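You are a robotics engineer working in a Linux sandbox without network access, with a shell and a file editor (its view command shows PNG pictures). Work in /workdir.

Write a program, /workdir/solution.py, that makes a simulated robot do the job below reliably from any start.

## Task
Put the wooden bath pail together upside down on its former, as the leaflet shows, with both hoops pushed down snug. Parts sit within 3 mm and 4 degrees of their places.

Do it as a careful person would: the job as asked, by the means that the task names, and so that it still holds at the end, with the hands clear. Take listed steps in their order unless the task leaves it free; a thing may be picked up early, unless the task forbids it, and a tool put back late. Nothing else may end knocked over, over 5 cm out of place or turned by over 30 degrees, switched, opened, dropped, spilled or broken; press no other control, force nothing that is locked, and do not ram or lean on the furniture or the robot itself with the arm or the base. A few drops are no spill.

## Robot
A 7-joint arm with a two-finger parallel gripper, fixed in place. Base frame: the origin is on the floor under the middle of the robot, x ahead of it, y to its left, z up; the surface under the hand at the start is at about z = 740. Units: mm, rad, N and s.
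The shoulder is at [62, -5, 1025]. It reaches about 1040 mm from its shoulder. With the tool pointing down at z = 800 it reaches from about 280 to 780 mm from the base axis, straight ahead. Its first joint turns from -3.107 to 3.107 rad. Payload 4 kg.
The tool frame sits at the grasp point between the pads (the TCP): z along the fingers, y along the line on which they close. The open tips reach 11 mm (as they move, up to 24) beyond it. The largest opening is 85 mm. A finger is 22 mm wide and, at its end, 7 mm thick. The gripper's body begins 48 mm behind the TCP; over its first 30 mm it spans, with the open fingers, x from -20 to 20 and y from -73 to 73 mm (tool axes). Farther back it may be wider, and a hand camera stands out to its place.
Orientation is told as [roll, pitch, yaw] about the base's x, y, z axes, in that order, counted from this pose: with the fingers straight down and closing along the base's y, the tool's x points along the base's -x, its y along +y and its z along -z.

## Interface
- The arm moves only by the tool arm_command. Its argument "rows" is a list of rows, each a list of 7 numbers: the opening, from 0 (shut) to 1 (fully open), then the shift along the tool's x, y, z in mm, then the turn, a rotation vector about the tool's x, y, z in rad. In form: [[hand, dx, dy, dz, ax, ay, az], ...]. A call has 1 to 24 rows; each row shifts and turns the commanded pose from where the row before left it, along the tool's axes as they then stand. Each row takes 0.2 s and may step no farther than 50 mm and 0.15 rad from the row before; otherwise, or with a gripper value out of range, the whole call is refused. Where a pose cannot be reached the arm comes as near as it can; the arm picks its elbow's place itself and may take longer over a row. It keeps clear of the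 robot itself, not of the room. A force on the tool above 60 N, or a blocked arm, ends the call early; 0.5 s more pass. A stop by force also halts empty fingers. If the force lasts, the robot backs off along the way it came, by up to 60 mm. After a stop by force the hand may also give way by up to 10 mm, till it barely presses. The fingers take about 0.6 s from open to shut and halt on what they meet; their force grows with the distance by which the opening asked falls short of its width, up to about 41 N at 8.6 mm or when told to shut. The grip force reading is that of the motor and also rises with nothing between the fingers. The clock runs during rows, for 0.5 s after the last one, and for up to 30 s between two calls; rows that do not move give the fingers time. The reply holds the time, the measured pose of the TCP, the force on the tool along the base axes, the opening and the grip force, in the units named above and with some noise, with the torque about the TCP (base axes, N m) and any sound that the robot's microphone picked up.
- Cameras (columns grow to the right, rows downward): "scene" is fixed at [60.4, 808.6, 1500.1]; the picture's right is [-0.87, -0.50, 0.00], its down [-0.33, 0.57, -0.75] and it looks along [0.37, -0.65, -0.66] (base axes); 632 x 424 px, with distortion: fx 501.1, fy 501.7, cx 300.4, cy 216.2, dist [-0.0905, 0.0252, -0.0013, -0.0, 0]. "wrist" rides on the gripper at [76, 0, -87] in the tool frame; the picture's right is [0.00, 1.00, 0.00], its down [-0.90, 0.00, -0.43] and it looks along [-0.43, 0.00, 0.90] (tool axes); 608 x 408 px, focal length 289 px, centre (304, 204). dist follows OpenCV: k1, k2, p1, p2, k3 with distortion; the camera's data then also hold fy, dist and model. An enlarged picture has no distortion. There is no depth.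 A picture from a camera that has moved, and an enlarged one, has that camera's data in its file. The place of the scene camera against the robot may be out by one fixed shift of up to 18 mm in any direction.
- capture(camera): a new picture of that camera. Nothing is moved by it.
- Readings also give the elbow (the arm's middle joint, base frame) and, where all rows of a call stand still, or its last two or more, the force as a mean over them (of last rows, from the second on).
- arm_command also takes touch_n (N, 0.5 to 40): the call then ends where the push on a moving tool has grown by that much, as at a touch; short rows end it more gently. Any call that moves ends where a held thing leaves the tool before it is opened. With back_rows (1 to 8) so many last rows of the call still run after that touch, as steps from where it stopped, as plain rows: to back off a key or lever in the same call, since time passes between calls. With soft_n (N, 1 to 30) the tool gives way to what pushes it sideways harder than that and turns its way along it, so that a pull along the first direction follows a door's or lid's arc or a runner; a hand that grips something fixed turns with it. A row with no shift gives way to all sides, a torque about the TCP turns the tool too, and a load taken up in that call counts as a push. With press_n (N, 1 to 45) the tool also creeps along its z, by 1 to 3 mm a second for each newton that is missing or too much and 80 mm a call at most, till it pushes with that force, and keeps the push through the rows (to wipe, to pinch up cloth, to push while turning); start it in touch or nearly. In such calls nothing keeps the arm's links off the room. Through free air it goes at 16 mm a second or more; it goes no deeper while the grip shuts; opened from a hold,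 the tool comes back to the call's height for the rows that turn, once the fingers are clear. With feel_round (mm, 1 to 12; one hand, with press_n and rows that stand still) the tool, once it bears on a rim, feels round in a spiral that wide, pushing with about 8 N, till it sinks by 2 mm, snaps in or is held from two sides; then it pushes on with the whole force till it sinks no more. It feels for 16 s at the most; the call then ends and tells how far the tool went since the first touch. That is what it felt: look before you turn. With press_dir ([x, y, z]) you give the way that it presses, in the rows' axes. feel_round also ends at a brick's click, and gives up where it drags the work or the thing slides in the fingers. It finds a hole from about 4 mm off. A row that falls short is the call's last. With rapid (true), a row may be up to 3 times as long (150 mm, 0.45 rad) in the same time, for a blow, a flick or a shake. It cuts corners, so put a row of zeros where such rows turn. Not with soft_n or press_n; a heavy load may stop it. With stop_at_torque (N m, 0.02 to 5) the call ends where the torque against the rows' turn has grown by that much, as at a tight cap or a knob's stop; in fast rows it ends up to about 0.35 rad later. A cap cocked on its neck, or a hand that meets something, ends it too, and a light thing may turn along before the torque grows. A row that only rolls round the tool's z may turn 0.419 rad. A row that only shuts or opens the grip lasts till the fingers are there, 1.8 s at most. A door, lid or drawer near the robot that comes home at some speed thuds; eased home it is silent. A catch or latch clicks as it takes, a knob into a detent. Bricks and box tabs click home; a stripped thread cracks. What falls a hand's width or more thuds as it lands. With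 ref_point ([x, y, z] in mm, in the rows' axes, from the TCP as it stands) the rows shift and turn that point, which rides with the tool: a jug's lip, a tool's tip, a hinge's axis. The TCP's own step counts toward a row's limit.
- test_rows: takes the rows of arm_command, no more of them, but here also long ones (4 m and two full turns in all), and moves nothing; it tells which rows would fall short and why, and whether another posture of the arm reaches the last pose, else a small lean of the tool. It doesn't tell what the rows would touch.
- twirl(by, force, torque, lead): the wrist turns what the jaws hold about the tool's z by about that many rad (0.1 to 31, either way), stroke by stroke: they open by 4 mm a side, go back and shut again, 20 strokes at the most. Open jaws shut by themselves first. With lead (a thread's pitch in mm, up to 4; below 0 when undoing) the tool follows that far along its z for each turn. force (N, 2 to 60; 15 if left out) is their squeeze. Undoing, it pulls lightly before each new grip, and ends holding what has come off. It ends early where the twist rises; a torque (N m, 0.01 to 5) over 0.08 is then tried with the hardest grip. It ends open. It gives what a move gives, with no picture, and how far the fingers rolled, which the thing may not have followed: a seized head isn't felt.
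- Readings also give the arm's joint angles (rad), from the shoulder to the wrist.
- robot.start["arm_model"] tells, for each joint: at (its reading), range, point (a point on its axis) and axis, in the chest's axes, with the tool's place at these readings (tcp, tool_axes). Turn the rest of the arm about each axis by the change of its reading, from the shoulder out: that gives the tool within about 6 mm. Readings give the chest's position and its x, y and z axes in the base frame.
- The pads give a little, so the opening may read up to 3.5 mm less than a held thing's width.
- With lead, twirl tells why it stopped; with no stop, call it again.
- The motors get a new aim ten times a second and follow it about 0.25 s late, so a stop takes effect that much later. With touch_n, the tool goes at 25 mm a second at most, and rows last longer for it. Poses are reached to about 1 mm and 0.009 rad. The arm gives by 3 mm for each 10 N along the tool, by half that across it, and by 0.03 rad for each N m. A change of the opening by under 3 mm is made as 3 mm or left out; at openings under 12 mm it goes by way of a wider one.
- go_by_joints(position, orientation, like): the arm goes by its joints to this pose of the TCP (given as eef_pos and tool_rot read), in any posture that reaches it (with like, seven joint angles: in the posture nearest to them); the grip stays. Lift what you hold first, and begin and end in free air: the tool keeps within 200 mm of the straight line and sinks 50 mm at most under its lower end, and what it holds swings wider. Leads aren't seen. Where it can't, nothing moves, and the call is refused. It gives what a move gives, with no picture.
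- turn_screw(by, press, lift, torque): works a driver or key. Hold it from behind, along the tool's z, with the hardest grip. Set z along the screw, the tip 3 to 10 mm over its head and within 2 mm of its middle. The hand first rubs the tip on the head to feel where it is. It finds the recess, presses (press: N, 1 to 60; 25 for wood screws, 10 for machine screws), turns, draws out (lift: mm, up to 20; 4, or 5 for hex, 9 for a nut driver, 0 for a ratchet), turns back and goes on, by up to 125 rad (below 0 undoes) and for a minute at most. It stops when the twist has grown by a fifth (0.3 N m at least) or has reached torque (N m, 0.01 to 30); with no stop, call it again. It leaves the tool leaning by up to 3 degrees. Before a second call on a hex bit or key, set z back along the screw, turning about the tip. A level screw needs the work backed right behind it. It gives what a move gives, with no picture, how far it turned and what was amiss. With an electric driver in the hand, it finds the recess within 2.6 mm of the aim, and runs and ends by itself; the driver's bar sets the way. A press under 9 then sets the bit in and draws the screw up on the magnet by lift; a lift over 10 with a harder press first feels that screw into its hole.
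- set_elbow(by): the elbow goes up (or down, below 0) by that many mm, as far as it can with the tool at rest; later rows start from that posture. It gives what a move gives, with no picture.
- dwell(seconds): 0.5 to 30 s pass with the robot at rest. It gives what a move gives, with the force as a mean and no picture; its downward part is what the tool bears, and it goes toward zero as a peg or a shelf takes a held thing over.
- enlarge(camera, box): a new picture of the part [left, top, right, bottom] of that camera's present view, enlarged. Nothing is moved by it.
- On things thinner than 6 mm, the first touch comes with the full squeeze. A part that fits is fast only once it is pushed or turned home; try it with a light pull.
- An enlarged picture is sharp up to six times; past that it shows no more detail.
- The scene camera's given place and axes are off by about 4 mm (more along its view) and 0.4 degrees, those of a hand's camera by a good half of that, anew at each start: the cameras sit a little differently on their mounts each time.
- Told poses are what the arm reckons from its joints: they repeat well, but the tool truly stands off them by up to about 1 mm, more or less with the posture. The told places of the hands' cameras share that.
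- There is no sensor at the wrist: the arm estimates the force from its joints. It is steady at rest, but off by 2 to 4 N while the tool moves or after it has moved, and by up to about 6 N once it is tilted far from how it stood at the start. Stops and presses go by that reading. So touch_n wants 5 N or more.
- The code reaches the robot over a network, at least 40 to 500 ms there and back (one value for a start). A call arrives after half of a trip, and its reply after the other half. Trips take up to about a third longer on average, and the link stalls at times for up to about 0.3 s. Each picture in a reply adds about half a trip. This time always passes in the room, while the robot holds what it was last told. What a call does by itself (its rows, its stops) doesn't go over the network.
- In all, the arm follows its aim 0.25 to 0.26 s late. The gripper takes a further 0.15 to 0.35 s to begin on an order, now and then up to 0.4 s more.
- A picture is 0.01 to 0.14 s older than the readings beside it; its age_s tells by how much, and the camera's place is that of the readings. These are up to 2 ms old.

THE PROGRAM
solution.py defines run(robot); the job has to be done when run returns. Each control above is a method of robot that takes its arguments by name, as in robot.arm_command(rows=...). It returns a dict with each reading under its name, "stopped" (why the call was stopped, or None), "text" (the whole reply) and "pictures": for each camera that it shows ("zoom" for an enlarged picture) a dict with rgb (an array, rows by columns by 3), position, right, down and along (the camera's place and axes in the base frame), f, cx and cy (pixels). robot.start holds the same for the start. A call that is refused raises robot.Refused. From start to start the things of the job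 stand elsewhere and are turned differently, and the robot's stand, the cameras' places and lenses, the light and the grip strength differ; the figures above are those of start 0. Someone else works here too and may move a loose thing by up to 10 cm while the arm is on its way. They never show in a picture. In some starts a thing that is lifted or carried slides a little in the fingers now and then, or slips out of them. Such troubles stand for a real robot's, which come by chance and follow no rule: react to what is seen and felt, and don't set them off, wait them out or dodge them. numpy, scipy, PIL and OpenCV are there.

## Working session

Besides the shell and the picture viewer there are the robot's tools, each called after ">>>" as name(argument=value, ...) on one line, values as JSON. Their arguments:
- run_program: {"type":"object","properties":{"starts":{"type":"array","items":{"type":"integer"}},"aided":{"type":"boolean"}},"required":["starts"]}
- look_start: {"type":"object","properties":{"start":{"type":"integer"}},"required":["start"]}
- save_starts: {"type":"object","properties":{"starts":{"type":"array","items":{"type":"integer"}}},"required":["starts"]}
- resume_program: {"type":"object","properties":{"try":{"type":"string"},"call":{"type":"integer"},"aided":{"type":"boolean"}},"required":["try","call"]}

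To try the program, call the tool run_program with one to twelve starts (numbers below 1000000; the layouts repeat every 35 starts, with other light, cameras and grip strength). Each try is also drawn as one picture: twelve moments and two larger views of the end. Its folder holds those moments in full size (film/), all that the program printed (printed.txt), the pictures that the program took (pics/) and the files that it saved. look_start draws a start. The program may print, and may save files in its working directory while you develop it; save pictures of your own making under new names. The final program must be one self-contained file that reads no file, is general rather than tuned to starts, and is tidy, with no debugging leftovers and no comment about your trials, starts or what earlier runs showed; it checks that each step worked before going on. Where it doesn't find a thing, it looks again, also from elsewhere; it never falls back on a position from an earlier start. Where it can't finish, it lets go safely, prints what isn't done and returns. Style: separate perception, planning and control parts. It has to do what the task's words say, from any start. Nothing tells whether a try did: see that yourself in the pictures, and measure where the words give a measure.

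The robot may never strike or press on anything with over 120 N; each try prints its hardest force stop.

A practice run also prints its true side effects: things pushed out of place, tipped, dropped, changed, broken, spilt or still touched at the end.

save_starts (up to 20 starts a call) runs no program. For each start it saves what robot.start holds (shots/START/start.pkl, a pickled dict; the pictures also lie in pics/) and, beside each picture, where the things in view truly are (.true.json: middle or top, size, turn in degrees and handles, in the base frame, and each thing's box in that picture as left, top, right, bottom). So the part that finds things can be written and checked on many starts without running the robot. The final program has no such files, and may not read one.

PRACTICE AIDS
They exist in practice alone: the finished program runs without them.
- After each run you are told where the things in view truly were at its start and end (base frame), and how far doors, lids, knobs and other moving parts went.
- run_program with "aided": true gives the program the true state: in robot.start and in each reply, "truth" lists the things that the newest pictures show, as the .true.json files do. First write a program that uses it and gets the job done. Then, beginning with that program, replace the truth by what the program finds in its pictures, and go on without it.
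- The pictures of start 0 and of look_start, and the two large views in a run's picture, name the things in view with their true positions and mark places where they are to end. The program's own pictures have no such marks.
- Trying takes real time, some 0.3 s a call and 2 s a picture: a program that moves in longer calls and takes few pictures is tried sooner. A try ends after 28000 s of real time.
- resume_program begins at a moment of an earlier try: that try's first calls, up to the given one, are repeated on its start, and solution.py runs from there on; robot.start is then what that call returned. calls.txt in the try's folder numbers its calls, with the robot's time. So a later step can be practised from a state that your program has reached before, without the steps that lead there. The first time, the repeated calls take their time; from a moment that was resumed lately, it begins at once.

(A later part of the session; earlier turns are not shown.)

```bash
cd /workdir && cat src/a_base.py src/b_kit.py
```

```text
"""Puts the wooden bath pail together upside down on its former.

The order is the leaflet's: the bottom goes on the former, ten staves go round it one beside
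the other, then the thin hoop and the broad hoop are laid over them and pushed down.
Staves that lie about are first stood up in the rack. Units are mm, rad, N and s.
"""
from contextlib import suppress
from dataclasses import dataclass
from functools import cached_property, lru_cache
from itertools import combinations, islice, product

import cv2
import numpy as np
from scipy.ndimage import gaussian_filter1d
from scipy.spatial.transform import Rotation

# =============================================================================================
# Geometry
# =============================================================================================

X, Y, Z = np.eye(3)
deg = np.radians


def unit(v):
    v = np.asarray(v, float)
    return v / np.maximum(np.linalg.norm(v, axis=-1, keepdims=True), 1e-12)


def rot(vector):
    return Rotation.from_rotvec(vector).as_matrix()


def rotvec(matrix):
    return Rotation.from_matrix(matrix).as_rotvec()


def heading(angle):
    """Level unit vectors at these angles from the base's x."""
    angle = np.asarray(angle, float)
    return np.stack([np.cos(angle), np.sin(angle), np.zeros_like(angle)], -1)


def bearing(v):
    return np.arctan2(v[..., 1], v[..., 0])


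def wrap(angle):
    return (angle + np.pi) % (2 * np.pi) - np.pi


def angle_between(a, b):
    return np.arccos(np.clip(np.sum(unit(a) * unit(b), -1), -1, 1))


class Pose:
    """A rigid placement: origin p and axes R (columns)."""

    def __init__(self, p=(0, 0, 0), R=None):
        self.p = np.array(p, float)
        self.R = np.eye(3) if R is None else np.array(R, float)

    @staticmethod
    def from_axes(p, y, z):
        """The pose with this z axis, and its y axis as near to y as can be."""
        z = unit(z)
        x = unit(np.cross(y, z))
        return Pose(p, np.column_stack([x, np.cross(z, x), z]))

    def __matmul__(self, other):
        return Pose(self.R @ other.p + self.p, self.R @ other.R)

    def inv(self):
        return Pose(-self.R.T @ self.p, self.R.T)

    def apply(self, points):
        return np.asarray(points, float) @ self.R.T + self.p

    def local(self, points):
        return (np.asarray(points, float) - self.p) @ self.R

    def shifted(self, v):
        return Pose(self.p + v, self.R)

    def turned(self, vector, about=None):
        about = self.p if about is None else np.asarray(about, float)
        turn = rot(vector)
        return Pose(about + turn @ (self.p - about), turn @ self.R)

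    def towards(self, other, share):
        turn = rotvec(other.R @ self.R.T)
        return Pose(self.p + share * (other.p - self.p), rot(share * turn) @ self.R)

    def gap(self, other):
        """Distance and angle to the other pose."""
        return np.linalg.norm(other.p - self.p), np.linalg.norm(rotvec(other.R @ self.R.T))

    x = property(lambda self: self.R[:, 0])
    y = property(lambda self: self.R[:, 1])
    z = property(lambda self: self.R[:, 2])


def signed_distance(*gaps):
    """The distance from a body, given how far outside it a point lies in directions at right angles."""
    gaps = np.stack(gaps)
    return np.sqrt((np.maximum(gaps, 0) ** 2).sum(0)) + np.minimum(gaps.max(0), 0)


class Solid:
    """A body into which place() maps the unit cube; faces lists the (axis, side) that bound it."""

    def sample(self, fixed, step, ends, least=4):
        """Cube coordinates about a step apart, with those of the fixed (axis, side) pairs held."""
        ticks = []
        for length in self.lengths:
            count = max(int(np.ceil(length / step)), 1 if ends else least)
            ticks.append(np.linspace(0, 1, count + 1) if ends else (np.arange(count) + 0.5) / count)
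        for axis, side in fixed:
            ticks[axis] = [float(side)]
        return np.stack(np.meshgrid(*ticks), -1).reshape(-1, 3)

    def skin(self, step):
        return np.vstack([self.place(self.sample([face], step, True)) for face in self.faces])

    def edges(self, step, least):
        """For points on the edges: the place, the tangent and the normals of the two faces."""
        found = []
        for one, other in combinations(self.faces, 2):
            if one[0] != other[0]:
                cube = self.sample([one, other], step, False, least)
                points = self.place(cube)
                ways = [unit(self.place(cube + 1e-4 * e) - points) for e in np.eye(3)]
                normals = [(2 * side - 1) * unit(np.cross(ways[axis - 2], ways[axis - 1]))
                           for axis, side in (one, other)]
                found.append(np.stack([points, ways[3 - one[0] - other[0]], *normals], 1))
        return np.vstack(found)

    @cached_property
    def bounds(self):
        points = self.skin(max(self.lengths) / 40)
        return points.min(0), points.max(0)

    def crossed(self, starts, ways):
        """Which of these rays go through the body."""
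        walls = (np.array(self.bounds)[:, None] - starts) / np.where(np.abs(ways) < 1e-9, 1e-9, ways)
        enter, leave = np.maximum(walls.min(0).max(1), 1.5), walls.max(0).min(1)
        hit = leave > enter
        if hit.any():
            along = np.linspace(enter[hit], leave[hit], 22)[1:-1, :, None]
            hit[hit] = (self.distance(starts[hit] + along * ways[hit]) < -0.1).any(0)
        return hit


class Box(Solid):
    faces = list(product(range(3), (0, 1)))

    def __init__(self, x, y, z):
        self.low, self.high = np.sort(np.array([x, y, z], float)).T
        self.lengths = self.high - self.low

    def place(self, cube):
        return self.low + cube * self.lengths

    def distance(self, points):
        return signed_distance(*np.moveaxis(np.maximum(self.low - points, points - self.high), -1, 0))


class Round(Solid):
    """A cone, a conical ring or a sector of one; radii are given at its lower and upper end."""

    def __init__(self, z, outer, inner=(0, 0), half_angle=np.pi, axis_x=0.0):
        self.z, self.outer, self.inner = z, outer, inner
        self.half_angle, self.axis = half_angle, axis_x * X
        self.lengths = outer[0] - inner[0], 2 * half_angle * outer[0], z[1] - z[0]
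        self.faces = [(0, 1), (2, 0), (2, 1)]
        if any(inner):
            self.faces.append((0, 0))
        if half_angle < np.pi:
            self.faces += [(1, 0), (1, 1)]

    def radii(self, share):
        return [low + share * (high - low) for low, high in (self.inner, self.outer)]

    def place(self, cube):
        across, around, up = cube.T
        inner, outer = self.radii(up)
        radius, z = inner + across * (outer - inner), self.z[0] + up * self.lengths[2]
        return self.axis + radius[:, None] * heading((2 * around - 1) * self.half_angle) + z[:, None] * Z

    def distance(self, points):
        x, y, z = np.moveaxis(points - self.axis, -1, 0)
        inner, outer = self.radii(np.clip((z - self.z[0]) / self.lengths[2], 0, 1))
        radius = np.hypot(x, y)
        gaps = [np.maximum(inner - radius, radius - outer) if any(self.inner) else radius - outer,
                np.maximum(self.z[0] - z, z - self.z[1])]
        if self.half_angle < np.pi:
            gaps.append(np.abs(y) * np.cos(self.half_angle) - x * np.sin(self.half_angle))
        return signed_distance(*gaps)


class Shape:
    """The solids that make up a kind of thing. Edges lower than foot are not looked for; the others
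    are looked for at points a step apart, and at no fewer than least."""

    def __init__(self, name, solids, step=5.0, foot=-np.inf, least=4):
        self.name, self.solids, self.step, self.foot, self.least = name, solids, step, foot, least

    @cached_property
    def edges(self):
        edges = np.vstack([solid.edges(self.step, self.least) for solid in self.solids])
        return edges[edges[:, 0, 2] > self.foot]

    @cached_property
    def skin(self):
        return np.vstack([solid.skin(self.step) for solid in self.solids])

    @cached_property
    def core(self):
        return np.vstack([solid.place(solid.sample([(0, 0.5)], self.step, False)) for solid in self.solids])

    @cached_property
    def bounds(self):
        corners = np.vstack([solid.bounds for solid in self.solids])
        return corners.min(0), corners.max(0)


@dataclass(eq=False)
class Thing:
    """A shape at a place; support is the share of its edges that the pictures bore out."""
    shape: Shape
    pose: Pose
    support: float = 0.0

    def at(self, pose):
        return Thing(self.shape, pose, self.support)

    def distance(self, points, limit=25.0):
        """Signed distances of the points, cut off at the limit."""
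        local = self.pose.local(points)
        result = np.full(local.shape[:-1], limit)
        low, high = self.shape.bounds
        near = ((local > low - limit) & (local < high + limit)).all(-1)
        if near.any():
            result[near] = np.min([solid.distance(local[near]) for solid in self.shape.solids], 0)
        return np.minimum(result, limit)

    def hides(self, points, eye):
        starts = self.pose.local(points)
        ways = unit(self.pose.local(eye) - starts)
        return np.any([solid.crossed(starts, ways) for solid in self.shape.solids], 0)


# =============================================================================================
# The kit of parts and the robot's hand
# =============================================================================================

TABLE_Z = 740.0
BOARD = 6.0                     # thickness of the boards that the parts lie on
SLOPE = np.tan(deg(5))          # of the former, the staves and the hoops
STAVES = 10
PITCH = 2 * np.pi / STAVES

# The former's origin is in the middle of it, level with the floor of the groove for the staves.
FORMER_TOP, FORMER_FOOT = 80.0, 18.0
FORMER = Shape("former", [Round((0, FORMER_TOP), (80.35, 73.35)),
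                          Round((-FORMER_FOOT, 5), (104.9, 104.9), (92.6, 92.6)),
                          Round((-FORMER_FOOT, 0), (93, 93))], step=7, foot=2)
BOTTOM_RADIUS = 73.2
BOTTOM = Shape("bottom", [Round((0, 10), (BOTTOM_RADIUS, 72.3))], step=6)
PEDESTAL_RADIUS, PEDESTAL_HEIGHT = 42.5, 40.0
PEDESTAL = Shape("pedestal", [Round((-PEDESTAL_HEIGHT, 0), (PEDESTAL_RADIUS, PEDESTAL_RADIUS))])

# A stave's x points out of the pail and its z to the narrow end; the pail's axis is at -STAVE_RADIUS.
STAVE_RADIUS = 79.3
STAVE_WALL = Round((-50, 50), (89.9, 81.15), (80.9, 72.15), deg(17.8), -STAVE_RADIUS)
STAVE = Shape("stave", [STAVE_WALL], step=4.6)
HELD_STAVE = Shape("stave", [STAVE_WALL], least=20)         # in the fingers, its short edges tell the most
PAIL = Shape("former", [*FORMER.solids[1:], Round((0, 100), STAVE_WALL.outer, STAVE_WALL.inner)], step=7, foot=2)
ALONG_STAVE, OUT_OF_STAVE = unit([-SLOPE, 0, 1]), unit([1, 0, SLOPE])

# A hoop's origin is level with its lower edge. HOOP_SEATS holds that edge's height on the former when snug.
THIN_HOOP = Shape("thin hoop", [Round((0, 12), (91.0, 88.7), (87.35, 86.3))], step=6, foot=5)
BROAD_HOOP = Shape("broad hoop", [Round((0, 20), (87.0, 84.0), (83.35, 81.6))], step=6, foot=5)
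HOOP_SEATS = {THIN_HOOP: 19.5, BROAD_HOOP: 63.5}
PAIL_RADIUS = 88.9              # at the foot of the staves, when a hoop has drawn them together

# The rack's origin is in the middle of its board's upper face. Staves lean on the tall rails.
TALL_RAILS, RAIL_WIDTH, RAIL_HEIGHT = (-128.0, -68.0), 8.0, 30.0
RACK = Shape("rack", [Box((-160, 160), (-165, 165), (-BOARD, 0))]
             + [Box((-157.5, 157.5), (y + off - RAIL_WIDTH / 2, y + off + RAIL_WIDTH / 2), (0, height))
                for y in TALL_RAILS for off, height in ((0, RAIL_HEIGHT), (-24.7, 12))], step=14, foot=-1)

RACK_PLACES = [Pose((x, y - 8.8, 50), rot(-np.pi / 2 * Z)) for y in TALL_RAILS for x in 63.0 * np.arange(-2, 3)]
TRAY = Shape("hoop board", [Box((-135, 135), (-165, 165), (-BOARD, 0))], step=14, foot=-1)

# The room behind the former, where the leaflet stands, is kept out of. Its origin is the former's.
BACKGROUND = Shape("background", [Box((225 + 22 * k, 700), (-330, 330), (-18, 25 + 50 * k)) for k in range(6)], step=50)
COLUMN = Thing(Shape("robot", [Round((TABLE_Z, 1200), (110, 110))], step=50), Pose((60, 0, 0)))

TOOL_DOWN = np.diag([-1.0, 1.0, -1.0])
MAX_OPENING = 85.0
PAD_HALF_WIDTH = 11.0


def tip_reach(width):
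    """How far the fingertips stand beyond the TCP at this opening."""
    return np.sqrt(57.5 ** 2 - (width / 2 - 5.5) ** 2) - 33.0


@lru_cache(maxsize=None)
def fingers(opening):
    """Pads, finger bones and linkage in the tool's frame."""
    gap, tip = opening / 2, tip_reach(opening)
    parts = [(PAD_HALF_WIDTH, 0, 7, 37.5, 0), (7.5, 7, 14, 40, 6), (19.5, 0, 20, 50, 37), (19.5, 4, 32, 66, 44)]
    boxes = [Box((-x, x), (side * (gap + inner), side * (gap + outer)), (tip - back, tip - front))
             for side in (-1, 1) for x, inner, outer, back, front in parts]
    span = 64 + 6 * opening / MAX_OPENING
    return Shape("fingers", boxes + [Box((-20, 20), (-span, span), (-95, tip - 86)),
                                     Box((-20, 20), (-42, 42), (-95, -50))])


@lru_cache(maxsize=None)
def hand_points(opening):
    """Points all over the fingers, the gripper, its camera and the wrist, in the tool's frame."""
    body = [Round((-135, -85), (40, 40)), Round((-360, -135), (47, 47)), Box((-53, -30), (-17, 17), (-121, -84)),
            Box((64, 98), (-15, 15), (-135, -84)), Box((35, 80), (-45, 45), (-170, -135))]
    return np.vstack([solid.skin(4 if solid.high[2] > 0 else 12) for solid in fingers(opening).solids]
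                     + [solid.skin(18) for solid in body])
```

```bash
cd /workdir && cat src/c_see.py; sed -n 1,200p src/d_find.py
```

```text
# =============================================================================================
# Perception: pictures
# =============================================================================================

class Camera:
    """The wrist camera: where it is told to sit on the tool, and by how much it truly sits otherwise."""

    def __init__(self, picture, tool):
        self.told = tool.inv() @ self.told_pose(picture)
        self.error = Pose()
        self.focal, self.centre = picture["f"], np.array([picture["cx"], picture["cy"]])
        self.size = np.array(picture["rgb"].shape[1::-1])

    @staticmethod
    def told_pose(picture):
        return Pose.from_axes(picture["position"], picture["down"], picture["along"])

    @property
    def sight(self):
        """The line, in the tool's axes, to the middle of what the fingers leave free of the picture."""
        return self.told.R @ unit([0, -0.12, 1])

    def aimed(self, R, target, distance):
        """The tool pose with these axes that has the target on that line."""
        return Pose(target - R @ (self.told.p + distance * self.sight), R)

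    def box_around(self, points, tool):
        """The part of the picture to enlarge so as to see these points."""
        local = (tool @ self.told @ self.error).local(points)
        pixels = local[:, :2] / np.maximum(local[:, 2:], 20) * self.focal + self.centre
        low, high = np.clip([pixels.min(0) - 8, pixels.max(0) + 8], 0, self.size)
        half = self.size / 2 * np.clip(((high - low) / self.size).max(), 0.2, 1)
        middle = np.clip((low + high) / 2, half, self.size - half)
        return [int(round(edge)) for edge in (*(middle - half), *(middle + half))]


class View:
    """One picture of the wrist camera, with the place from which it was taken."""

    def __init__(self, picture, camera, opening):
        self.camera, self.told, self.opening = camera, Camera.told_pose(picture), opening
        self.focal, self.centre = picture["f"], np.array([picture["cx"], picture["cy"]]) - 0.5
        self.colour = picture["rgb"].astype(np.float32)
        self.size = np.array(self.colour.shape[1::-1])
        self.tool = self.told @ camera.told.inv()
        self.fingers = Thing(fingers(round(opening)), self.tool)
        self.load = []          # what the fingers held, where it hides other things

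    pose = property(lambda self: self.told @ self.camera.error)

    def project(self, points):
        local = self.pose.local(points)
        return local[..., :2] / np.maximum(local[..., 2:], 1) * self.focal + self.centre

    def frames(self, points, border=4):
        pixels = self.project(points)
        return ((pixels > border) & (pixels < self.size - 1 - border)).all(-1)

    @staticmethod
    def read(image, pixels):
        return cv2.remap(image, pixels.astype(np.float32), None, cv2.INTER_LINEAR, borderMode=cv2.BORDER_REPLICATE)

    def open_part(self, things):
        """1 for the pixels that look past the fingers, their load and these things."""
        mask = np.ones(self.colour.shape[:2], np.float32)
        bodies = [self.tool.apply(list(product(*zip(box.low - 1.5, box.high + 1.5)))) for box in self.fingers.shape.solids]
        for points in bodies + [thing.pose.apply(thing.shape.skin) for thing in (*self.load, *things)]:
            cv2.fillConvexPoly(mask, cv2.convexHull(np.clip(self.project(points), -1e4, 1e4).astype(np.int32)), 0)
        mask[[0, -1]] = mask[:, [0, -1]] = 0
        return mask

    def likeness(self, material):
        """How much each pixel looks like an edge, copper, dark wood, pale wood or pale wood in full light, from 0 to 1."""
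        red, green, blue = np.moveaxis(cv2.GaussianBlur(self.colour, (0, 0), 0.8) + 3, 2, 0)
        if material == "edge":
            return cv2.GaussianBlur(np.minimum(np.hypot(*np.gradient(green + blue)) / 25, 1), (0, 0), 1.2)
        warmth = np.log(red / green)
        if material in ("copper", "dark"):
            return np.interp(warmth, (0.45, 0.85) if material == "copper" else (0.08, 0.22), (0, 1)).astype(np.float32)
        likeness = np.interp(warmth, (0.16, 0.26), (1, 0)) * np.interp(green, (125, 180), (0, 1))
        if material == "pale":
            hue = 60 * (green - blue + 1) / (np.maximum(red - blue, 0) + 1)
            yellow = np.interp(hue - 0.04 * green, (25, 28), (0, 1)) * np.interp(green, (40, 70), (0, 1))
            likeness = np.maximum(likeness, cv2.morphologyEx(yellow, cv2.MORPH_OPEN, np.ones((3, 3), np.uint8)))
        return (likeness * np.interp(warmth, (-0.08, -0.02), (0, 1))).astype(np.float32)

    def material(self, material, things=()):
        """Two layers: the likeness of what is seen past the fingers and the things, and 1 for those pixels."""
        mask = self.open_part(things)
        return np.dstack([self.likeness(material) * mask, mask])

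    @cached_property
    def pale_wood(self):
        return self.material("pale")

    def visible_edges(self, thing, others):
        """Which of the thing's edge points can be seen, and are not run together with another edge."""
        edges = thing.shape.edges
        points = thing.pose.apply(edges[:, 0])
        sight = unit(thing.pose.local(self.pose.p) - edges[:, 0])
        facing = np.sort(np.einsum("nij,nj->ni", edges[:, 2:], sight), 1)
        seen = self.frames(points) & (facing[:, 1] > 0.1) & (np.abs(np.sum(edges[:, 1] * sight, 1)) < 0.97)
        seen &= (facing[:, 0] < 0.03) | (facing[:, 0] > 0.12)
        for other in (self.fingers, thing, *self.load, *others):
            if seen.any():
                seen[seen] = ~other.hides(points[seen], self.pose.p)
        return seen

    def find_edges(self, points, tangents, reach):
        """Looks across each edge point for the edge in the picture, up to about reach mm away.

        Returns how far it lies, in mm; the direction in space along which that is measured;
        how clear the edge is, from 0 to 1; and the pixels per mm."""
        pose = self.pose
        local = pose.local(points)
        pixels, scale = self.project(points), self.focal / local[:, 2]
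        along = unit(self.project(points + 0.1 * tangents) - pixels)
        across = along[:, ::-1] * [1, -1]
        width = np.clip(reach * scale, 1.2, 40)[:, None]
        count = int(2 * (1.6 * width.max() + 3))
        steps = np.arange(-count, count + 1) * 0.5
        line = pixels[:, None] + across[:, None] * steps[:, None]
        profile = sum(self.read(self.colour, line + k * along[:, None]) for k in (-1.6, 0, 1.6)) / 3
        slope = 2 * np.sqrt((gaussian_filter1d(profile, 1.7, 1, order=1) ** 2).mean(2))
        before, peak, after = slope[:, :-2], slope[:, 1:-1], slope[:, 2:]
        clearness = np.where((peak >= before) & (peak > after), peak ** 2 / (peak ** 2 + 7.0 ** 2), 0)
        merit = clearness * peak ** 0.3 * np.exp(-0.5 * (steps[1:-1] / width) ** 2)
        best = np.arange(len(points)), merit.argmax(1)
        bend = np.minimum(before[best] - 2 * peak[best] + after[best], -1e-6)
        offset = steps[1:-1][best[1]] + 0.25 * np.clip((before[best] - after[best]) / bend, -2, 2)
        way = np.column_stack([across, -np.sum(across * local[:, :2], 1) / local[:, 2]]) @ pose.R.T
        return offset / scale, way, clearness[best], scale


# =============================================================================================
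# Perception: fitting known shapes to the edges in pictures
# =============================================================================================

FREE = (30, 30, 30, 0.5, 0.5, 0.5)          # how far a guess may be off: mm along and rad about three axes
FREE_ROUND = (30, 30, 30, 0.3, 0.3, 1e-5)
LEVEL_ROUND = (30, 30, 10, 1e-5, 1e-5, 1e-5)
ON_TOP = (30, 30, 0.05, 1e-5, 1e-5, 0.5)
ON_TOP_ROUND = (30, 30, 0.05, 1e-5, 1e-5, 1e-5)
FAR, NEAR = (7, 5, 3.5, 2.5, 1.5, 1, 0.7), (2.5, 1.5, 1, 0.7)       # mm within which edges are sought, turn by turn


def fit(guess, views, slack=FREE, reaches=FAR, others=(), axes=np.eye(3), calibrate=False):
    """The thing moved to where its edges meet those in the views. slack is counted along the axes
    (columns); others may hide parts of it. With calibrate, the camera's error is fitted as well."""
    thing, camera = guess.at(guess.pose), views[0].camera
    edges = guess.shape.edges
    frame = np.kron(np.eye(2), axes)
    stiffness = np.zeros((12, 12))
    stiffness[:6, :6] = frame / np.square(slack) @ frame.T
    stiffness[6:, 6:] = np.diag(1 / np.square([2.5, 2.5, 3.5, 0.004, 0.004, 0.004]) if calibrate else np.full(6, 1e14))
    for turn, reach in enumerate(reaches):
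        if turn in (0, len(reaches) // 2):
            seen = [view.visible_edges(thing, others) for view in views]
        rows = []
        for view, shown in zip(views, seen):
            if shown.any():
                points = thing.pose.apply(edges[shown, 0])
                offset, way, clearness, scale = view.find_edges(points, edges[shown, 1] @ thing.pose.R.T, reach)
                eye = view.pose
                rows.append(np.column_stack([way, np.cross(points - thing.pose.p, way), -way @ eye.R,
                                             -np.cross(points - eye.p, way) @ eye.R, offset, clearness, scale]))
        if sum(map(len, rows)) < 12:
            return Thing(guess.shape, guess.pose, 0.0)
        rows = np.vstack(rows)
        J, (offset, clearness, scale) = rows[:, :12], rows[:, 12:].T
        moved = np.r_[thing.pose.p - guess.pose.p, rotvec(thing.pose.R @ guess.pose.R.T),
                      calibrate * camera.error.p, calibrate * rotvec(camera.error.R)]
        noise, step = np.hypot(0.3, 0.35 / scale), np.zeros(12)
        for spread in (0.8 * reach, 0.5 * reach, 0.3 * reach, 0.3 * reach):
            weight = 0.15 * clearness / noise ** 2 / (1 + ((offset - J @ step) / np.maximum(noise, spread)) ** 2) ** 1.5
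            step = np.linalg.solve((J.T * weight) @ J + stiffness, (J.T * weight) @ offset - stiffness @ moved)
        thing.pose = thing.pose.turned(step[3:6]).shifted(step[:3])
        if calibrate:
            camera.error = camera.error @ Pose(step[6:9], rot(step[9:]))
    thing.support = float(np.mean(clearness * np.exp(-0.5 * ((offset - J @ step) / (1.4 * noise)) ** 2)))
    return thing


def best_of(things):
    return max(things, key=lambda thing: thing.support)


def polish(thing, views, slack=FREE, others=(), tries=6):
    """Shakes a fit out of wrong pairings of edges by fitting again from places close by."""
    chance = np.random.default_rng(0)
    for _ in range(tries):
        shift, turn = np.split(chance.normal(size=6) * np.minimum(slack, [1.6] * 3 + [0.025] * 3), 2)
        thing = best_of([thing, fit(thing.at(thing.pose.turned(turn).shifted(shift)), views, slack, NEAR, others)])
    return thing


# =============================================================================================
# Perception: finding things
# =============================================================================================

# The support from which a fit is believed.
SURE_STAVE, LIKELY_STAVE, SURE_ROUND, SURE_FORMER, SURE_BOARD = 0.53, 0.36, 0.45, 0.3, 0.2
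SURE_HELD = {STAVE: 0.45, BOTTOM: 0.45, THIN_HOOP: 0.3, BROAD_HOOP: 0.3}


class Search:
    """Slides outlines of things over a part of the table, where views show a material outside known things."""

    def __init__(self, views, material, middle, half, step, known=()):
        self.step, self.levels = step, {}
        self.ticks = [m + step * np.arange(-int(h / step), int(h / step) + 1)
                      for m, h in zip(middle, np.broadcast_to(half, 2))]
        self.images = [(view, view.material(material, known)) for view in views]

    def level(self, z, margin):
        """The material's likeness at this height, as the mean of the views."""
        z = 3 * round(z / 3)
        if (z, margin) not in self.levels:
            x, y = (t[0] + self.step * np.arange(-margin, len(t) + margin) for t in self.ticks)
            grid = np.stack(np.meshgrid(x, y, [z], indexing="ij"), -1)[:, :, 0]
            total = sum(view.read(image, view.project(grid)) for view, image in self.images)
            self.levels[z, margin] = total[..., 0] / (total[..., 1] + 0.25)
        return self.levels[z, margin]

    def run(self, shape, poses, count, apart, inset=3.5, outset=3.5):
        """Guesses of where the shape stands in one of the poses, shifted level; the likeliest first."""
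        margin = int((np.linalg.norm(np.abs(shape.bounds).max(0)) + outset) / self.step) + 1
        size = [len(t) for t in self.ticks]
        best, which = np.full(size, -1.0, np.float32), np.zeros(size, int)
        for index, pose in enumerate(poses):
            upward = shape.edges[:, 2:] @ pose.R[2] > 0.45
            outline = np.flatnonzero(upward.sum(1) == 1)
            outline = outline[::len(outline) // (30 if len(poses) > 200 else 120) + 1]
            outward = np.where(upward[outline, :1], shape.edges[outline, 3], shape.edges[outline, 2])
            score = np.zeros(size, np.float32)
            for offset, tally in ((-inset, np.add), (outset, np.subtract)):
                for x, y, z in pose.apply(shape.edges[outline, 0] + offset * outward):
                    i, j = margin + round(x / self.step), margin + round(y / self.step)
                    tally(score, self.level(z, margin)[i:i + size[0], j:j + size[1]], out=score)
            score /= len(outline)
            which[score > best] = index
            np.maximum(best, score, out=best)
        guesses = []
        while len(guesses) < count and best.max() > 0.05:
            i, j = np.unravel_index(best.argmax(), size)
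            x, y = self.ticks[0][i], self.ticks[1][j]
            guesses.append(Thing(shape, poses[which[i, j]].shifted([x, y, 0]), float(best[i, j])))
            best[np.hypot(self.ticks[0][:, None] - x, self.ticks[1] - y) < apart] = -1
        return guesses


def resting(shape, R, z):
    """The pose over the origin in which the shape, turned by R, rests at height z."""
    return Pose(Z * (z - (shape.skin @ R[2]).min()), R)


def overlap(one, other):
    """How deep the one thing would stick in the other."""
    return -other.distance(one.pose.apply(np.vstack([one.shape.skin, one.shape.core])), 1.0).min()


def depth_in(thing, others):
    """How deep the thing would stick in the table or in one of the others."""
    return max([TABLE_Z - thing.pose.apply(thing.shape.skin)[:, 2].min()] + [overlap(thing, other) for other in others])


def fits_in(thing, others):
    return depth_in(thing, others) < 2.9


def find_former(views, middle, half):
    guesses = Search(views, "dark", middle, half, 3).run(FORMER, [resting(FORMER, np.eye(3), TABLE_Z)], 4, 30, 6, 6)
    return best_of([fit(guess, views, ON_TOP_ROUND) for guess in guesses] + [Thing(FORMER, Pose())])


def find_board(shape, views, middle, half, others):
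    """The rack or the hoop board. It is tried every way round, and so once more on the best fit's outline."""
    poses = [resting(shape, rot(Z * yaw), TABLE_Z) for yaw in deg(np.arange(0, 180, 2.5))]
    search = Search(views, "dark", middle, half, 5, others)
    guesses, found = search.run(Shape("board", shape.solids[:1], step=14), poses, 4, 20, 7, 7), Thing(shape, Pose())
    for reaches in (FAR, FAR[2:]):
        found = best_of([found] + [fit(Thing(shape, guess.pose.turned(Z * quarter)), views, ON_TOP, reaches, others)
                                   for guess in guesses for quarter in deg([0, 90, 180, 270])])
        guesses = [found]
    return found


def fit_round(guess, views, others):
    """The bottom or a hoop, fitted from a rough guess. A hoop counts only if the other one fits worse."""
    thing = fit(fit(guess, views, ON_TOP_ROUND, FAR, others), views, FREE_ROUND, FAR[2:], others)
    if guess.shape not in HOOP_SEATS:
        return polish(thing, views, FREE_ROUND, others, 2)
    thing = polish(thing, views, FREE_ROUND, others, 10)
    rival = next(shape for shape in HOOP_SEATS if shape is not guess.shape)
    around = [other for other in others if other.shape is not rival]
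    instead = fit(Thing(rival, thing.pose), views, (30, 30, 1, 0.02, 0.02, 1e-5), FAR, around)
    if instead.support > thing.support + 0.05 or not fits_in(thing, [other for other in others if other.shape is FORMER]):
        thing.support = 0.0
    return thing


def find_round(shape, views, middle, half, others):
    """The bottom or a hoop: lying level on something, or else cocked on the former or leaning on the table."""
    hoop = shape in HOOP_SEATS
    search = Search(views, "copper" if hoop else "pale", middle, half, 2 if hoop else 3)
    floor, axes = TABLE_Z + BOARD / 2, heading(deg(np.arange(0, 360, 20)))
    top = TABLE_Z + FORMER_FOOT + (100 if hoop else FORMER_TOP)
    rest = TABLE_Z + (FORMER_FOOT + HOOP_SEATS[shape] if hoop else BOARD + PEDESTAL_HEIGHT)
    level = [Pose(Z * z) for z in (floor, rest, top)]
    aslant = ([Pose(Z * (top - 84 * np.sin(tilt)), rot(axis * tilt)) for tilt in deg([8, 15, 23]) for axis in axes]
              + [resting(shape, rot(axis * tilt), floor) for tilt in deg([8, 18, 30, 42, 55]) for axis in axes])
    found = Thing(shape, Pose())
    for poses, apart in ((level, 30), (level, 8), (aslant, 8), (aslant, 30)):
        for guess in search.run(shape, poses, 4, apart, *((1.2, 9) if hoop else (5, 5))):
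            found = best_of([found, fit_round(guess, views, others)])
        if found.support > SURE_ROUND:
            break
    return found


def find_on_pail(shape, views, former):
    """A hoop round the staves, from the line where copper gives way to wood in views from the side."""
    around, z = heading(deg(np.arange(0, 360, 10))), np.arange(-20, 160, 0.25)
    wall = former.pose.p + around[:, None] * (PAIL_RADIUS - SLOPE * z)[:, None] + z[:, None] * Z
    copper, weight = np.zeros((2, *wall.shape[:2]))
    for view in views:
        facing = np.clip(np.sum(unit(view.pose.p - wall) * around[:, None], -1) - 0.25, 0, 1)
        facing *= view.read(view.open_part(()), view.project(wall))
        copper += facing * view.read(view.likeness("copper"), view.project(wall))
        weight += facing
    edge = -15 * gaussian_filter1d(copper, 6, 1, order=1)
    height = shape.bounds[1][2]
    tops = HOOP_SEATS[shape] + height + np.arange(-12, 38, 0.25)
    tilts = np.array(list(product(np.arange(-0.24, 0.241, 0.008), repeat=2)))
    lines = tops[:, None, None] - PAIL_RADIUS * tilts @ around[:, :2].T
    scores = edge[np.arange(len(around)), np.searchsorted(z, lines)].sum(2)
    top, tilt = np.unravel_index(scores.argmax(), scores.shape)
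    pose = Pose.from_axes(former.pose.p + (tops[top] - height) * Z, Y, (*tilts[tilt], 1))
    return Thing(shape, pose, scores.max() / (weight[:, np.searchsorted(z, tops[top])].sum() + 0.5))


def stave_flips(stave):
    """The stave as it is, turned end for end, turned over, and both; each with the same upper outline."""
    turns = (0 * X, np.pi * OUT_OF_STAVE, np.pi * ALONG_STAVE, np.pi * Y)
    flips = [stave.pose @ Pose().turned(turn, [0.2, 0, 0]) for turn in turns]
    return [stave.at(pose) for pose in flips]


def paleness(points, views, others):
    """The share of the points at which the views show pale wood, as far as the others do not hide them."""
    tally = np.full(2, len(points) / 15)
    for view in views:
        hidden = np.any([other.hides(points, view.pose.p) for other in others], 0)
        tally += (view.read(view.pale_wood, view.project(points)[None])[0] * ~hidden[..., None]).sum(0)
    return tally[0] / tally[1]


def judged(stave, views, others):
    """The fitted stave, with less support where the views show no pale wood or it would stick in something.
    One that stands on a board counts for more if its upper end is pale, as its faces may be in the shade."""
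    pose = stave.pose
    weight = min(paleness(pose.apply(STAVE.core[::5]), views, others) / 0.55, 1)
    if abs(pose.z[2]) > 0.98 and abs(pose.p[2] - TABLE_Z - BOARD - 50) < 3:
        end = STAVE_WALL.place(np.array([(0.5, around, pose.z[2] > 0) for around in np.linspace(0.1, 0.9, 9)]))
        weight = max(weight, np.interp(paleness(pose.apply(end), views, others), (0.4, 0.75), (0, 1.15)))
    return Thing(STAVE, pose, stave.support * weight - 0.1 * max(depth_in(stave, others) - 1.2, 0))


def settle_stave(stave, views, others):
    """The best fit about the stave. It may be flipped, and one that is not upright may lie slid or rolled, too."""
    jolts = [(0, 0)] if stave.pose.z[2] > 0.95 else [(0, 0), (12, 0), (-12, 0), (0, 0.16), (0, -0.16)]
    best = Thing(STAVE, stave.pose)
    for _ in range(3):
        fits = [fit(flip.at(flip.pose @ Pose(along * Z, rot(roll * Z))), views, FREE, FAR[1:], others)
                for flip in stave_flips(best) for along, roll in jolts]
        seen = max(fits, key=lambda seen: judged(seen, views, others).support)
        before, best = best, best_of([best] + [judged(one, views, others)
                                               for one in (seen, polish(seen, views, FREE, others, 3))])
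        if best.support < before.support + 0.04 or best.support > 0.8:
            break
    return best


def stave_poses(leans, lifts, rolls=(0,), turn=360):
    """Poses of a stave over the origin, turned every way, at these lifts over a board."""
    return [resting(STAVE, rot(Z * deg(yaw)) @ rot(Y * deg(lean)) @ rot(Z * deg(roll)), TABLE_Z + BOARD + lift)
            for lean, lift, roll, yaw in product(leans, lifts, rolls, range(0, turn, 6))]


def guess_staves(views, material, middle, half, count, others):
    """Rough poses of staves that are not among the others: standing, leaning, lying flat or on a long edge."""
    search = Search(views, material, middle, half, 2.5, [thing for thing in others if thing.shape in (STAVE, BOTTOM)])
    more = min(count, 4) + 2
    upright = (search.run(STAVE, stave_poses([0], [0, 12]), count + 2, 20)
```

```bash
cd /workdir && sed -n 201,400p src/d_find.py; cat src/e_kin.py
```

```text
               + search.run(STAVE, stave_poses([-30, -20, -10, 15, 25, 35], [0]), more, 20))
    lying = (search.run(STAVE, stave_poses([95], [-6, 0, 6, 12, 21, 30], turn=180), more, 14)
             + search.run(STAVE, stave_poses([48, 60, 72, 84], [0, 8]), more, 14)
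             + search.run(STAVE, stave_poses([90], [0], [-90, -60, -35, 35, 60], 180), more, 14))
    return upright + [flip for guess in lying for flip in stave_flips(guess)]


def guess_on_former(views, world):
    """Rough poses of staves that stand in the groove, or lie on top of the former, pale on pale."""
    top = FORMER_FOOT + FORMER_TOP + 10 - BOARD
    search = Search(views, "edge", world.one(FORMER).pose.p[:2], 75, 2)
    lying = search.run(STAVE, stave_poses([85, 95], [top, top + 6, top + 10], turn=180), 8, 8, 0, 5)
    groove = [Thing(STAVE, world.on_former(STAVE_RADIUS, angle, 50)) for angle in deg(np.arange(0, 360, 6))]
    return ([guess for guess in groove if fits_in(guess, world.all(STAVE))]
            + [flip for guess in lying for flip in stave_flips(guess)])


def sift_staves(guesses, views, count, others, sure):
    """Up to count staves that the views bear out, fitted from the guesses."""
    fits, found, failures = [fit(guess, views, FREE, FAR, others) for guess in guesses], [], 0
    while len(found) < count and failures < 3:
        around = (*found, *others)
        fits = [stave for stave in fits if stave.support > 0.25 and depth_in(stave, around) < 6]
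        if not fits:
            break
        first = max(fits, key=lambda stave: judged(stave, views, around).support)
        fits.remove(first)
        stave = settle_stave(first, views, around)
        if stave.support > sure and fits_in(stave, around):
            found.append(stave)
            fits = [fit(other, views, FREE, NEAR, (stave, *around)) if 15 < other.pose.gap(stave.pose)[0] < 110
                    else other for other in fits]
        else:
            failures += 1
    return found


def find_staves(views, middle, half, count, others, guesses=(), sure=SURE_STAVE):
    """Up to count staves; each one that is found makes the search for the rest easier."""
    found = sift_staves(guesses, views, count, others, sure)
    for material in ("lit", "pale"):
        while len(found) < count:
            around, missing = (*found, *others), count - len(found)
            guesses = guess_staves(views, material, middle, half, missing, around)
            more = sift_staves(guesses, views, missing, around, sure)
            if not more:
                break
            found += more
    return found


def find_again(stave, views, others):
    """The stave as new views show it, or None. It is believed to have moved only if that fits clearly better."""
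    firm = judged(fit(stave, views, (1, 1, 0.5, 0.01, 0.01, 0.02), NEAR, others), views, others)
    free = judged(polish(fit(stave, views, FREE, FAR[2:], others), views, FREE, others, 2), views, others)
    upright = stave.pose.z[2] > 0.99
    if not upright:
        free = best_of([free, settle_stave(free, views, others)])
    if free.support > max(firm.support + 0.06, SURE_STAVE) and fits_in(free, others):
        return free
    return firm if firm.support > (LIKELY_STAVE if upright else SURE_STAVE) else None


def find_board_again(board, views, others, far=False):
    """The board as new views show it, close to where it was or far off; it is believed to have moved only if
    that fits clearly better."""
    firm = fit(board, views, (0.5, 0.5, *ON_TOP[2:5], 0.003), NEAR, others)
    if far:
        free = find_board(board.shape, views, board.pose.p[:2], 140, others)
        return free if free.support > max(firm.support + 0.06, SURE_BOARD) else board
    if firm.support > 0.45:
        return board
    free = best_of([fit(board.at(board.pose @ Pose((x, y, 0))), views, ON_TOP, FAR, others)
                    for x, y in product((-20, 0, 20), range(-24, 25, 8))])
    return free if free.support > max(firm.support + 0.1, 0.4) else board


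def find_in_hand(held, view, others):
    """The held thing as the view shows it; it may have slid or turned between the pads."""
    guess = Thing(HELD_STAVE if held.shape is STAVE else held.shape, held.pose)
    axes, pads = view.tool.R, view.tool.apply(17 * Z)
    firm = fit(guess, [view], (0.4, 0.3, 0.4, 0.006, 0.006, 0.006), NEAR, others, axes)
    widest = 100 if held.shape is BOTTOM else 32 if view.opening > 30 else 16
    slid = [fit(guess.at(held.pose.turned(view.tool.y * turn, pads).shifted(view.tool.z * out)),
                [view], (4, 0.6, 4, 0.03, 0.06, 0.02), FAR[2:], others, axes)
            for turn, out in product(deg(np.arange(-widest, widest + 1, 4)), (0, 4))]

    def merit(seen):
        slide, turn = np.linalg.norm(seen.pose.apply(held.pose.local(pads)) - pads), seen.pose.gap(held.pose)[1]
        return (seen.support - 0.5 * min(turn, 0.25) - 0.12 * turn / deg(widest) - 0.012 * slide
                - 0.04 * (seen is not firm))

    seen = max([firm, *slid], key=merit)
    return Thing(held.shape, seen.pose, seen.support)


class World:
    """Where everything is believed to be."""

    def __init__(self):
        self.things = []
        self.phase = -np.pi / 2     # the bearing of the first stave's place from the former's middle

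    def all(self, *shapes):
        return [thing for thing in self.things if thing.shape in shapes]

    def one(self, shape):
        return next(iter(self.all(shape)), None)

    def but(self, *things):
        return [thing for thing in self.things if thing not in things]

    def put(self, thing, instead=None):
        """Notes the thing, in place of what was known of it."""
        self.things = self.but(instead if thing.shape is STAVE else self.one(thing.shape)) + [thing]
        return thing

    def forget(self, *things):
        self.things = self.but(*things)

    def obstacles(self, *but):
        return self.but(*but) + self.bounds()

    def bounds(self):
        """What hems in the room for the job."""
        return [COLUMN] + [Thing(BACKGROUND, former.pose) for former in self.all(FORMER)]

    def front(self):
        """The x at which the boards begin; the table's edge is just short of it."""
        return min(board.pose.apply(board.shape.skin)[:, 0].min() for board in self.all(RACK, TRAY))

    def off_centre(self, thing):
        return (thing.pose.p - self.one(FORMER).pose.p) * [1, 1, 0]

    def radius(self, thing):
        return np.linalg.norm(self.off_centre(thing))

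    def height(self, thing):
        return thing.pose.p[2] - self.one(FORMER).pose.p[2]

    def on_former(self, radius, angle, height):
        return Pose(self.one(FORMER).pose.p + radius * heading(angle) + height * Z, rot(Z * angle))

    def shift_former(self, shift):
        """Notes that the former, with all that is on it, stands elsewhere."""
        for thing in [thing for thing in self.things if self.radius(thing) < 90]:
            thing.pose = thing.pose.shifted(shift)

    def hooped(self):
        """Whether there is a hoop on the pail, in any way."""
        return any(self.radius(hoop) < 60 and self.height(hoop) > 0 for hoop in self.all(*HOOP_SEATS))

    def round_staves(self, hoop):
        """Whether the hoop's lower edge has gone past the staves' ends all round."""
        return self.radius(hoop) < 8 and self.height(hoop) + PAIL_RADIUS * angle_between(hoop.pose.z, Z) < 95

    def in_groove(self):
        """The staves that stand properly in the groove, with their bearings counted in places from the first."""
        places = {}
        for stave in self.all(STAVE):
            angle = bearing(self.off_centre(stave))
            off = self.on_former(STAVE_RADIUS, angle, 50).inv() @ stave.pose
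            if abs(off.p[0]) < 3 and abs(off.p[2]) < 1.8 and off.z[2] > np.cos(deg(3)) and off.x[0] > np.cos(deg(6)):
                places[stave] = (angle - self.phase) / PITCH
        return places

    def align(self):
        """Turns the places to where the staves in the groove stand."""
        places = np.array(list(self.in_groove().values()))
        self.phase += np.angle(np.exp(2j * np.pi * places).sum()) / STAVES

    def seated(self):
        """The staves that stand at their places, by the numbers of those."""
        return {round(place) % STAVES: stave for stave, place in self.in_groove().items() if abs(place - round(place)) < 0.1}

    def loose(self):
        seated = self.seated().values()
        return [stave for stave in self.all(STAVE) if stave not in seated]

    def next_place(self):
        """The place of the next stave; in a gap it lies midway between the neighbours."""
        seated = self.seated()
        number = min(set(range(STAVES)) - set(seated))
        beside = [seated.get((number + side) % STAVES) for side in (-1, 1)]
        angle = bearing(sum(unit(self.off_centre(stave)) for stave in beside)) if all(beside) else self.phase + number * PITCH
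        return self.on_former(STAVE_RADIUS, angle, 50)


# =============================================================================================
# Planning: the arm
# =============================================================================================

class Kinematics:
    """The arm's chain from the robot's own model; all methods take many postures at once."""

    def __init__(self, start):
        model = start["arm_model"]
        chest = Pose(start["chest position"], np.array(start["chest axes"]).T)
        self.at = np.array(model["at"])
        self.low, self.high = np.array(model["range"]).T
        self.points = chest.apply(model["point"])
        self.axes = unit(np.array(model["axis"]) @ chest.R.T)
        self.tool = chest @ Pose(model["tcp"], rot(rotvec(np.array(model["tool_axes"]).T)))
        self.cross = np.array([np.cross(np.eye(3), a) for a in self.axes])
        tip, turn, points, _ = self.forward(np.zeros((1, 7)))
        self.upright = turn[0]
        self.shoulder = np.array([*points[0, 0, :2], points[0, 1, 2]])
        self.upper_arm, self.forearm = np.diff(points[0, [1, 3, 5], 2])
        self.hand = tip[0, 2] - points[0, 5, 2]

    def forward(self, q):
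        """Tool positions and axes, and each joint's point and axis."""
        turn = np.tile(np.eye(3), (len(q), 1, 1))
        shift = np.zeros((len(q), 3))
        points, axes = np.empty((2, len(q), 7, 3))
        for j in range(7):
            points[:, j] = turn @ self.points[j] + shift
            axes[:, j] = turn @ self.axes[j]
            a = (q[:, j] - self.at[j])[:, None, None]
            K = self.cross[j]
            turn = turn @ (np.eye(3) + np.sin(a) * K + (1 - np.cos(a)) * (K @ K))
            shift = points[:, j] - turn @ self.points[j]
        return turn @ self.tool.p + shift, turn @ self.tool.R, points, axes

    def drawn_in(self, tool):
        """The pose, shifted level towards the robot as far as the arm's length asks."""
        wrist = tool.p - self.hand * tool.z - self.shoulder
        most = np.sqrt(max((0.99 * (self.upper_arm + self.forearm)) ** 2 - wrist[2] ** 2, 0))
        return tool.shifted(unit(wrist * [1, 1, 0]) * min(most - np.hypot(*wrist[:2]), 0))

    def raised(self, tool, body, floor):
        """The pose, raised till the body is above the floor."""
        lift = floor - tool.apply(body)[:, 2].min()
        return self.drawn_in(tool.shifted(Z * lift)) if lift > 0 else tool

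    def seeds(self, p, R):
        """Elbow-up postures close to the poses, with the wrist's first joint near its middle."""
        wrist = p - self.hand * R[:, :, 2] - self.shoulder
        a, b = self.upper_arm, self.forearm
        reach = np.clip(np.linalg.norm(wrist, axis=1), abs(a - b) + 1, a + b - 1)
        q = np.zeros((len(p), 7))
        q[:, 0] = bearing(wrist)
        q[:, 3] = np.arccos((reach ** 2 - a ** 2 - b ** 2) / (2 * a * b))
        q[:, 1] = (np.arctan2(np.hypot(wrist[:, 0], wrist[:, 1]), wrist[:, 2])
                   - np.arctan2(b * np.sin(q[:, 3]), a + b * np.cos(q[:, 3])))
        arm = Rotation.from_euler("ZY", np.column_stack([q[:, 0], q[:, 1] + q[:, 3]])).as_matrix()
        M = arm.transpose(0, 2, 1) @ R @ self.upright.T
        sign = np.where(M[:, 0, 2] < -1.5 * np.abs(M[:, 1, 2]), -1.0, 1.0)
        q[:, 4] = -np.arctan2(sign * M[:, 1, 2], sign * M[:, 0, 2])
        q[:, 5] = sign * np.arccos(np.clip(M[:, 2, 2], -1, 1))
        q[:, 6] = -np.arctan2(sign * M[:, 2, 1], -sign * M[:, 2, 0])
        return q

    def solve(self, p, R, q, rounds=8):
        """Postures near q that reach the poses, and whether they do so with room to spare."""
        room = np.array([0.2, 0.15, 0.2, 0.16, 0.2, 0.06, 0.15])
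        ease = np.array([1, 1, 0.4, 1, 1, 1, 1])[:, None]
        q = np.clip(q, self.low + room, self.high - room)
        for _ in range(rounds):
            tip, turn, points, axes = self.forward(q)
            error = np.hstack([(p - tip) / 300, rotvec(R @ turn.transpose(0, 2, 1))])
            J = np.concatenate([np.cross(axes, tip[:, None] - points) / 300, axes], 2)
            normal = J.transpose(0, 2, 1) @ (ease * J) + 3e-4 * np.eye(6)
            step = (ease * J @ np.linalg.solve(normal, error[:, :, None]))[:, :, 0]
            step /= np.maximum(1, np.abs(step).max(1, keepdims=True) / 0.4)
            q = np.clip(q + step, self.low + room, self.high - room)
        return q, np.linalg.norm(error, axis=1) < 0.003

    def follow(self, paths):
        """Postures along each of many equally long lists of poses, and which lists can be followed."""
        good = np.ones(len(paths), bool)
        track = []
        for poses in zip(*paths):
            p, R = np.array([a.p for a in poses]), np.array([a.R for a in poses])
            q, reached = self.solve(p, R, track[-1] if track else self.seeds(p, R))
            good &= reached
            track.append(q)
        return np.stack(track, 1), good

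    def swing(self, start, end, joints, end_joints, body, floor):
        """Poses from start to end as the joints turn evenly, raised to keep the body above the floor."""
        share = np.linspace(0, 1, 41)
        p, R, _, _ = self.forward(joints + share[:, None] * (end_joints - joints))
        first, last = (Pose(p[k], R[k]).inv() @ pose for k, pose in ((0, start), (-1, end)))
        poses = [Pose(*model) @ first.towards(last, s) for *model, s in zip(p, R, share)]
        lowest = np.array([pose.apply(body)[:, 2].min() for pose in poses])
        level = np.minimum(floor, np.minimum(lowest[0] + 1000 * share, lowest[-1] + 1000 * (1 - share)))
        return [self.raised(pose, body, height) for pose, height in zip(poses, level - 1e-6)]


def turning_time(joints, others):
    """About how long the arm takes from one posture to the others."""
    return (np.abs(others - joints) * [2.6, 2.6, 1.5, 2.2, 1.4, 1.8, 1.4]).max(-1)
```

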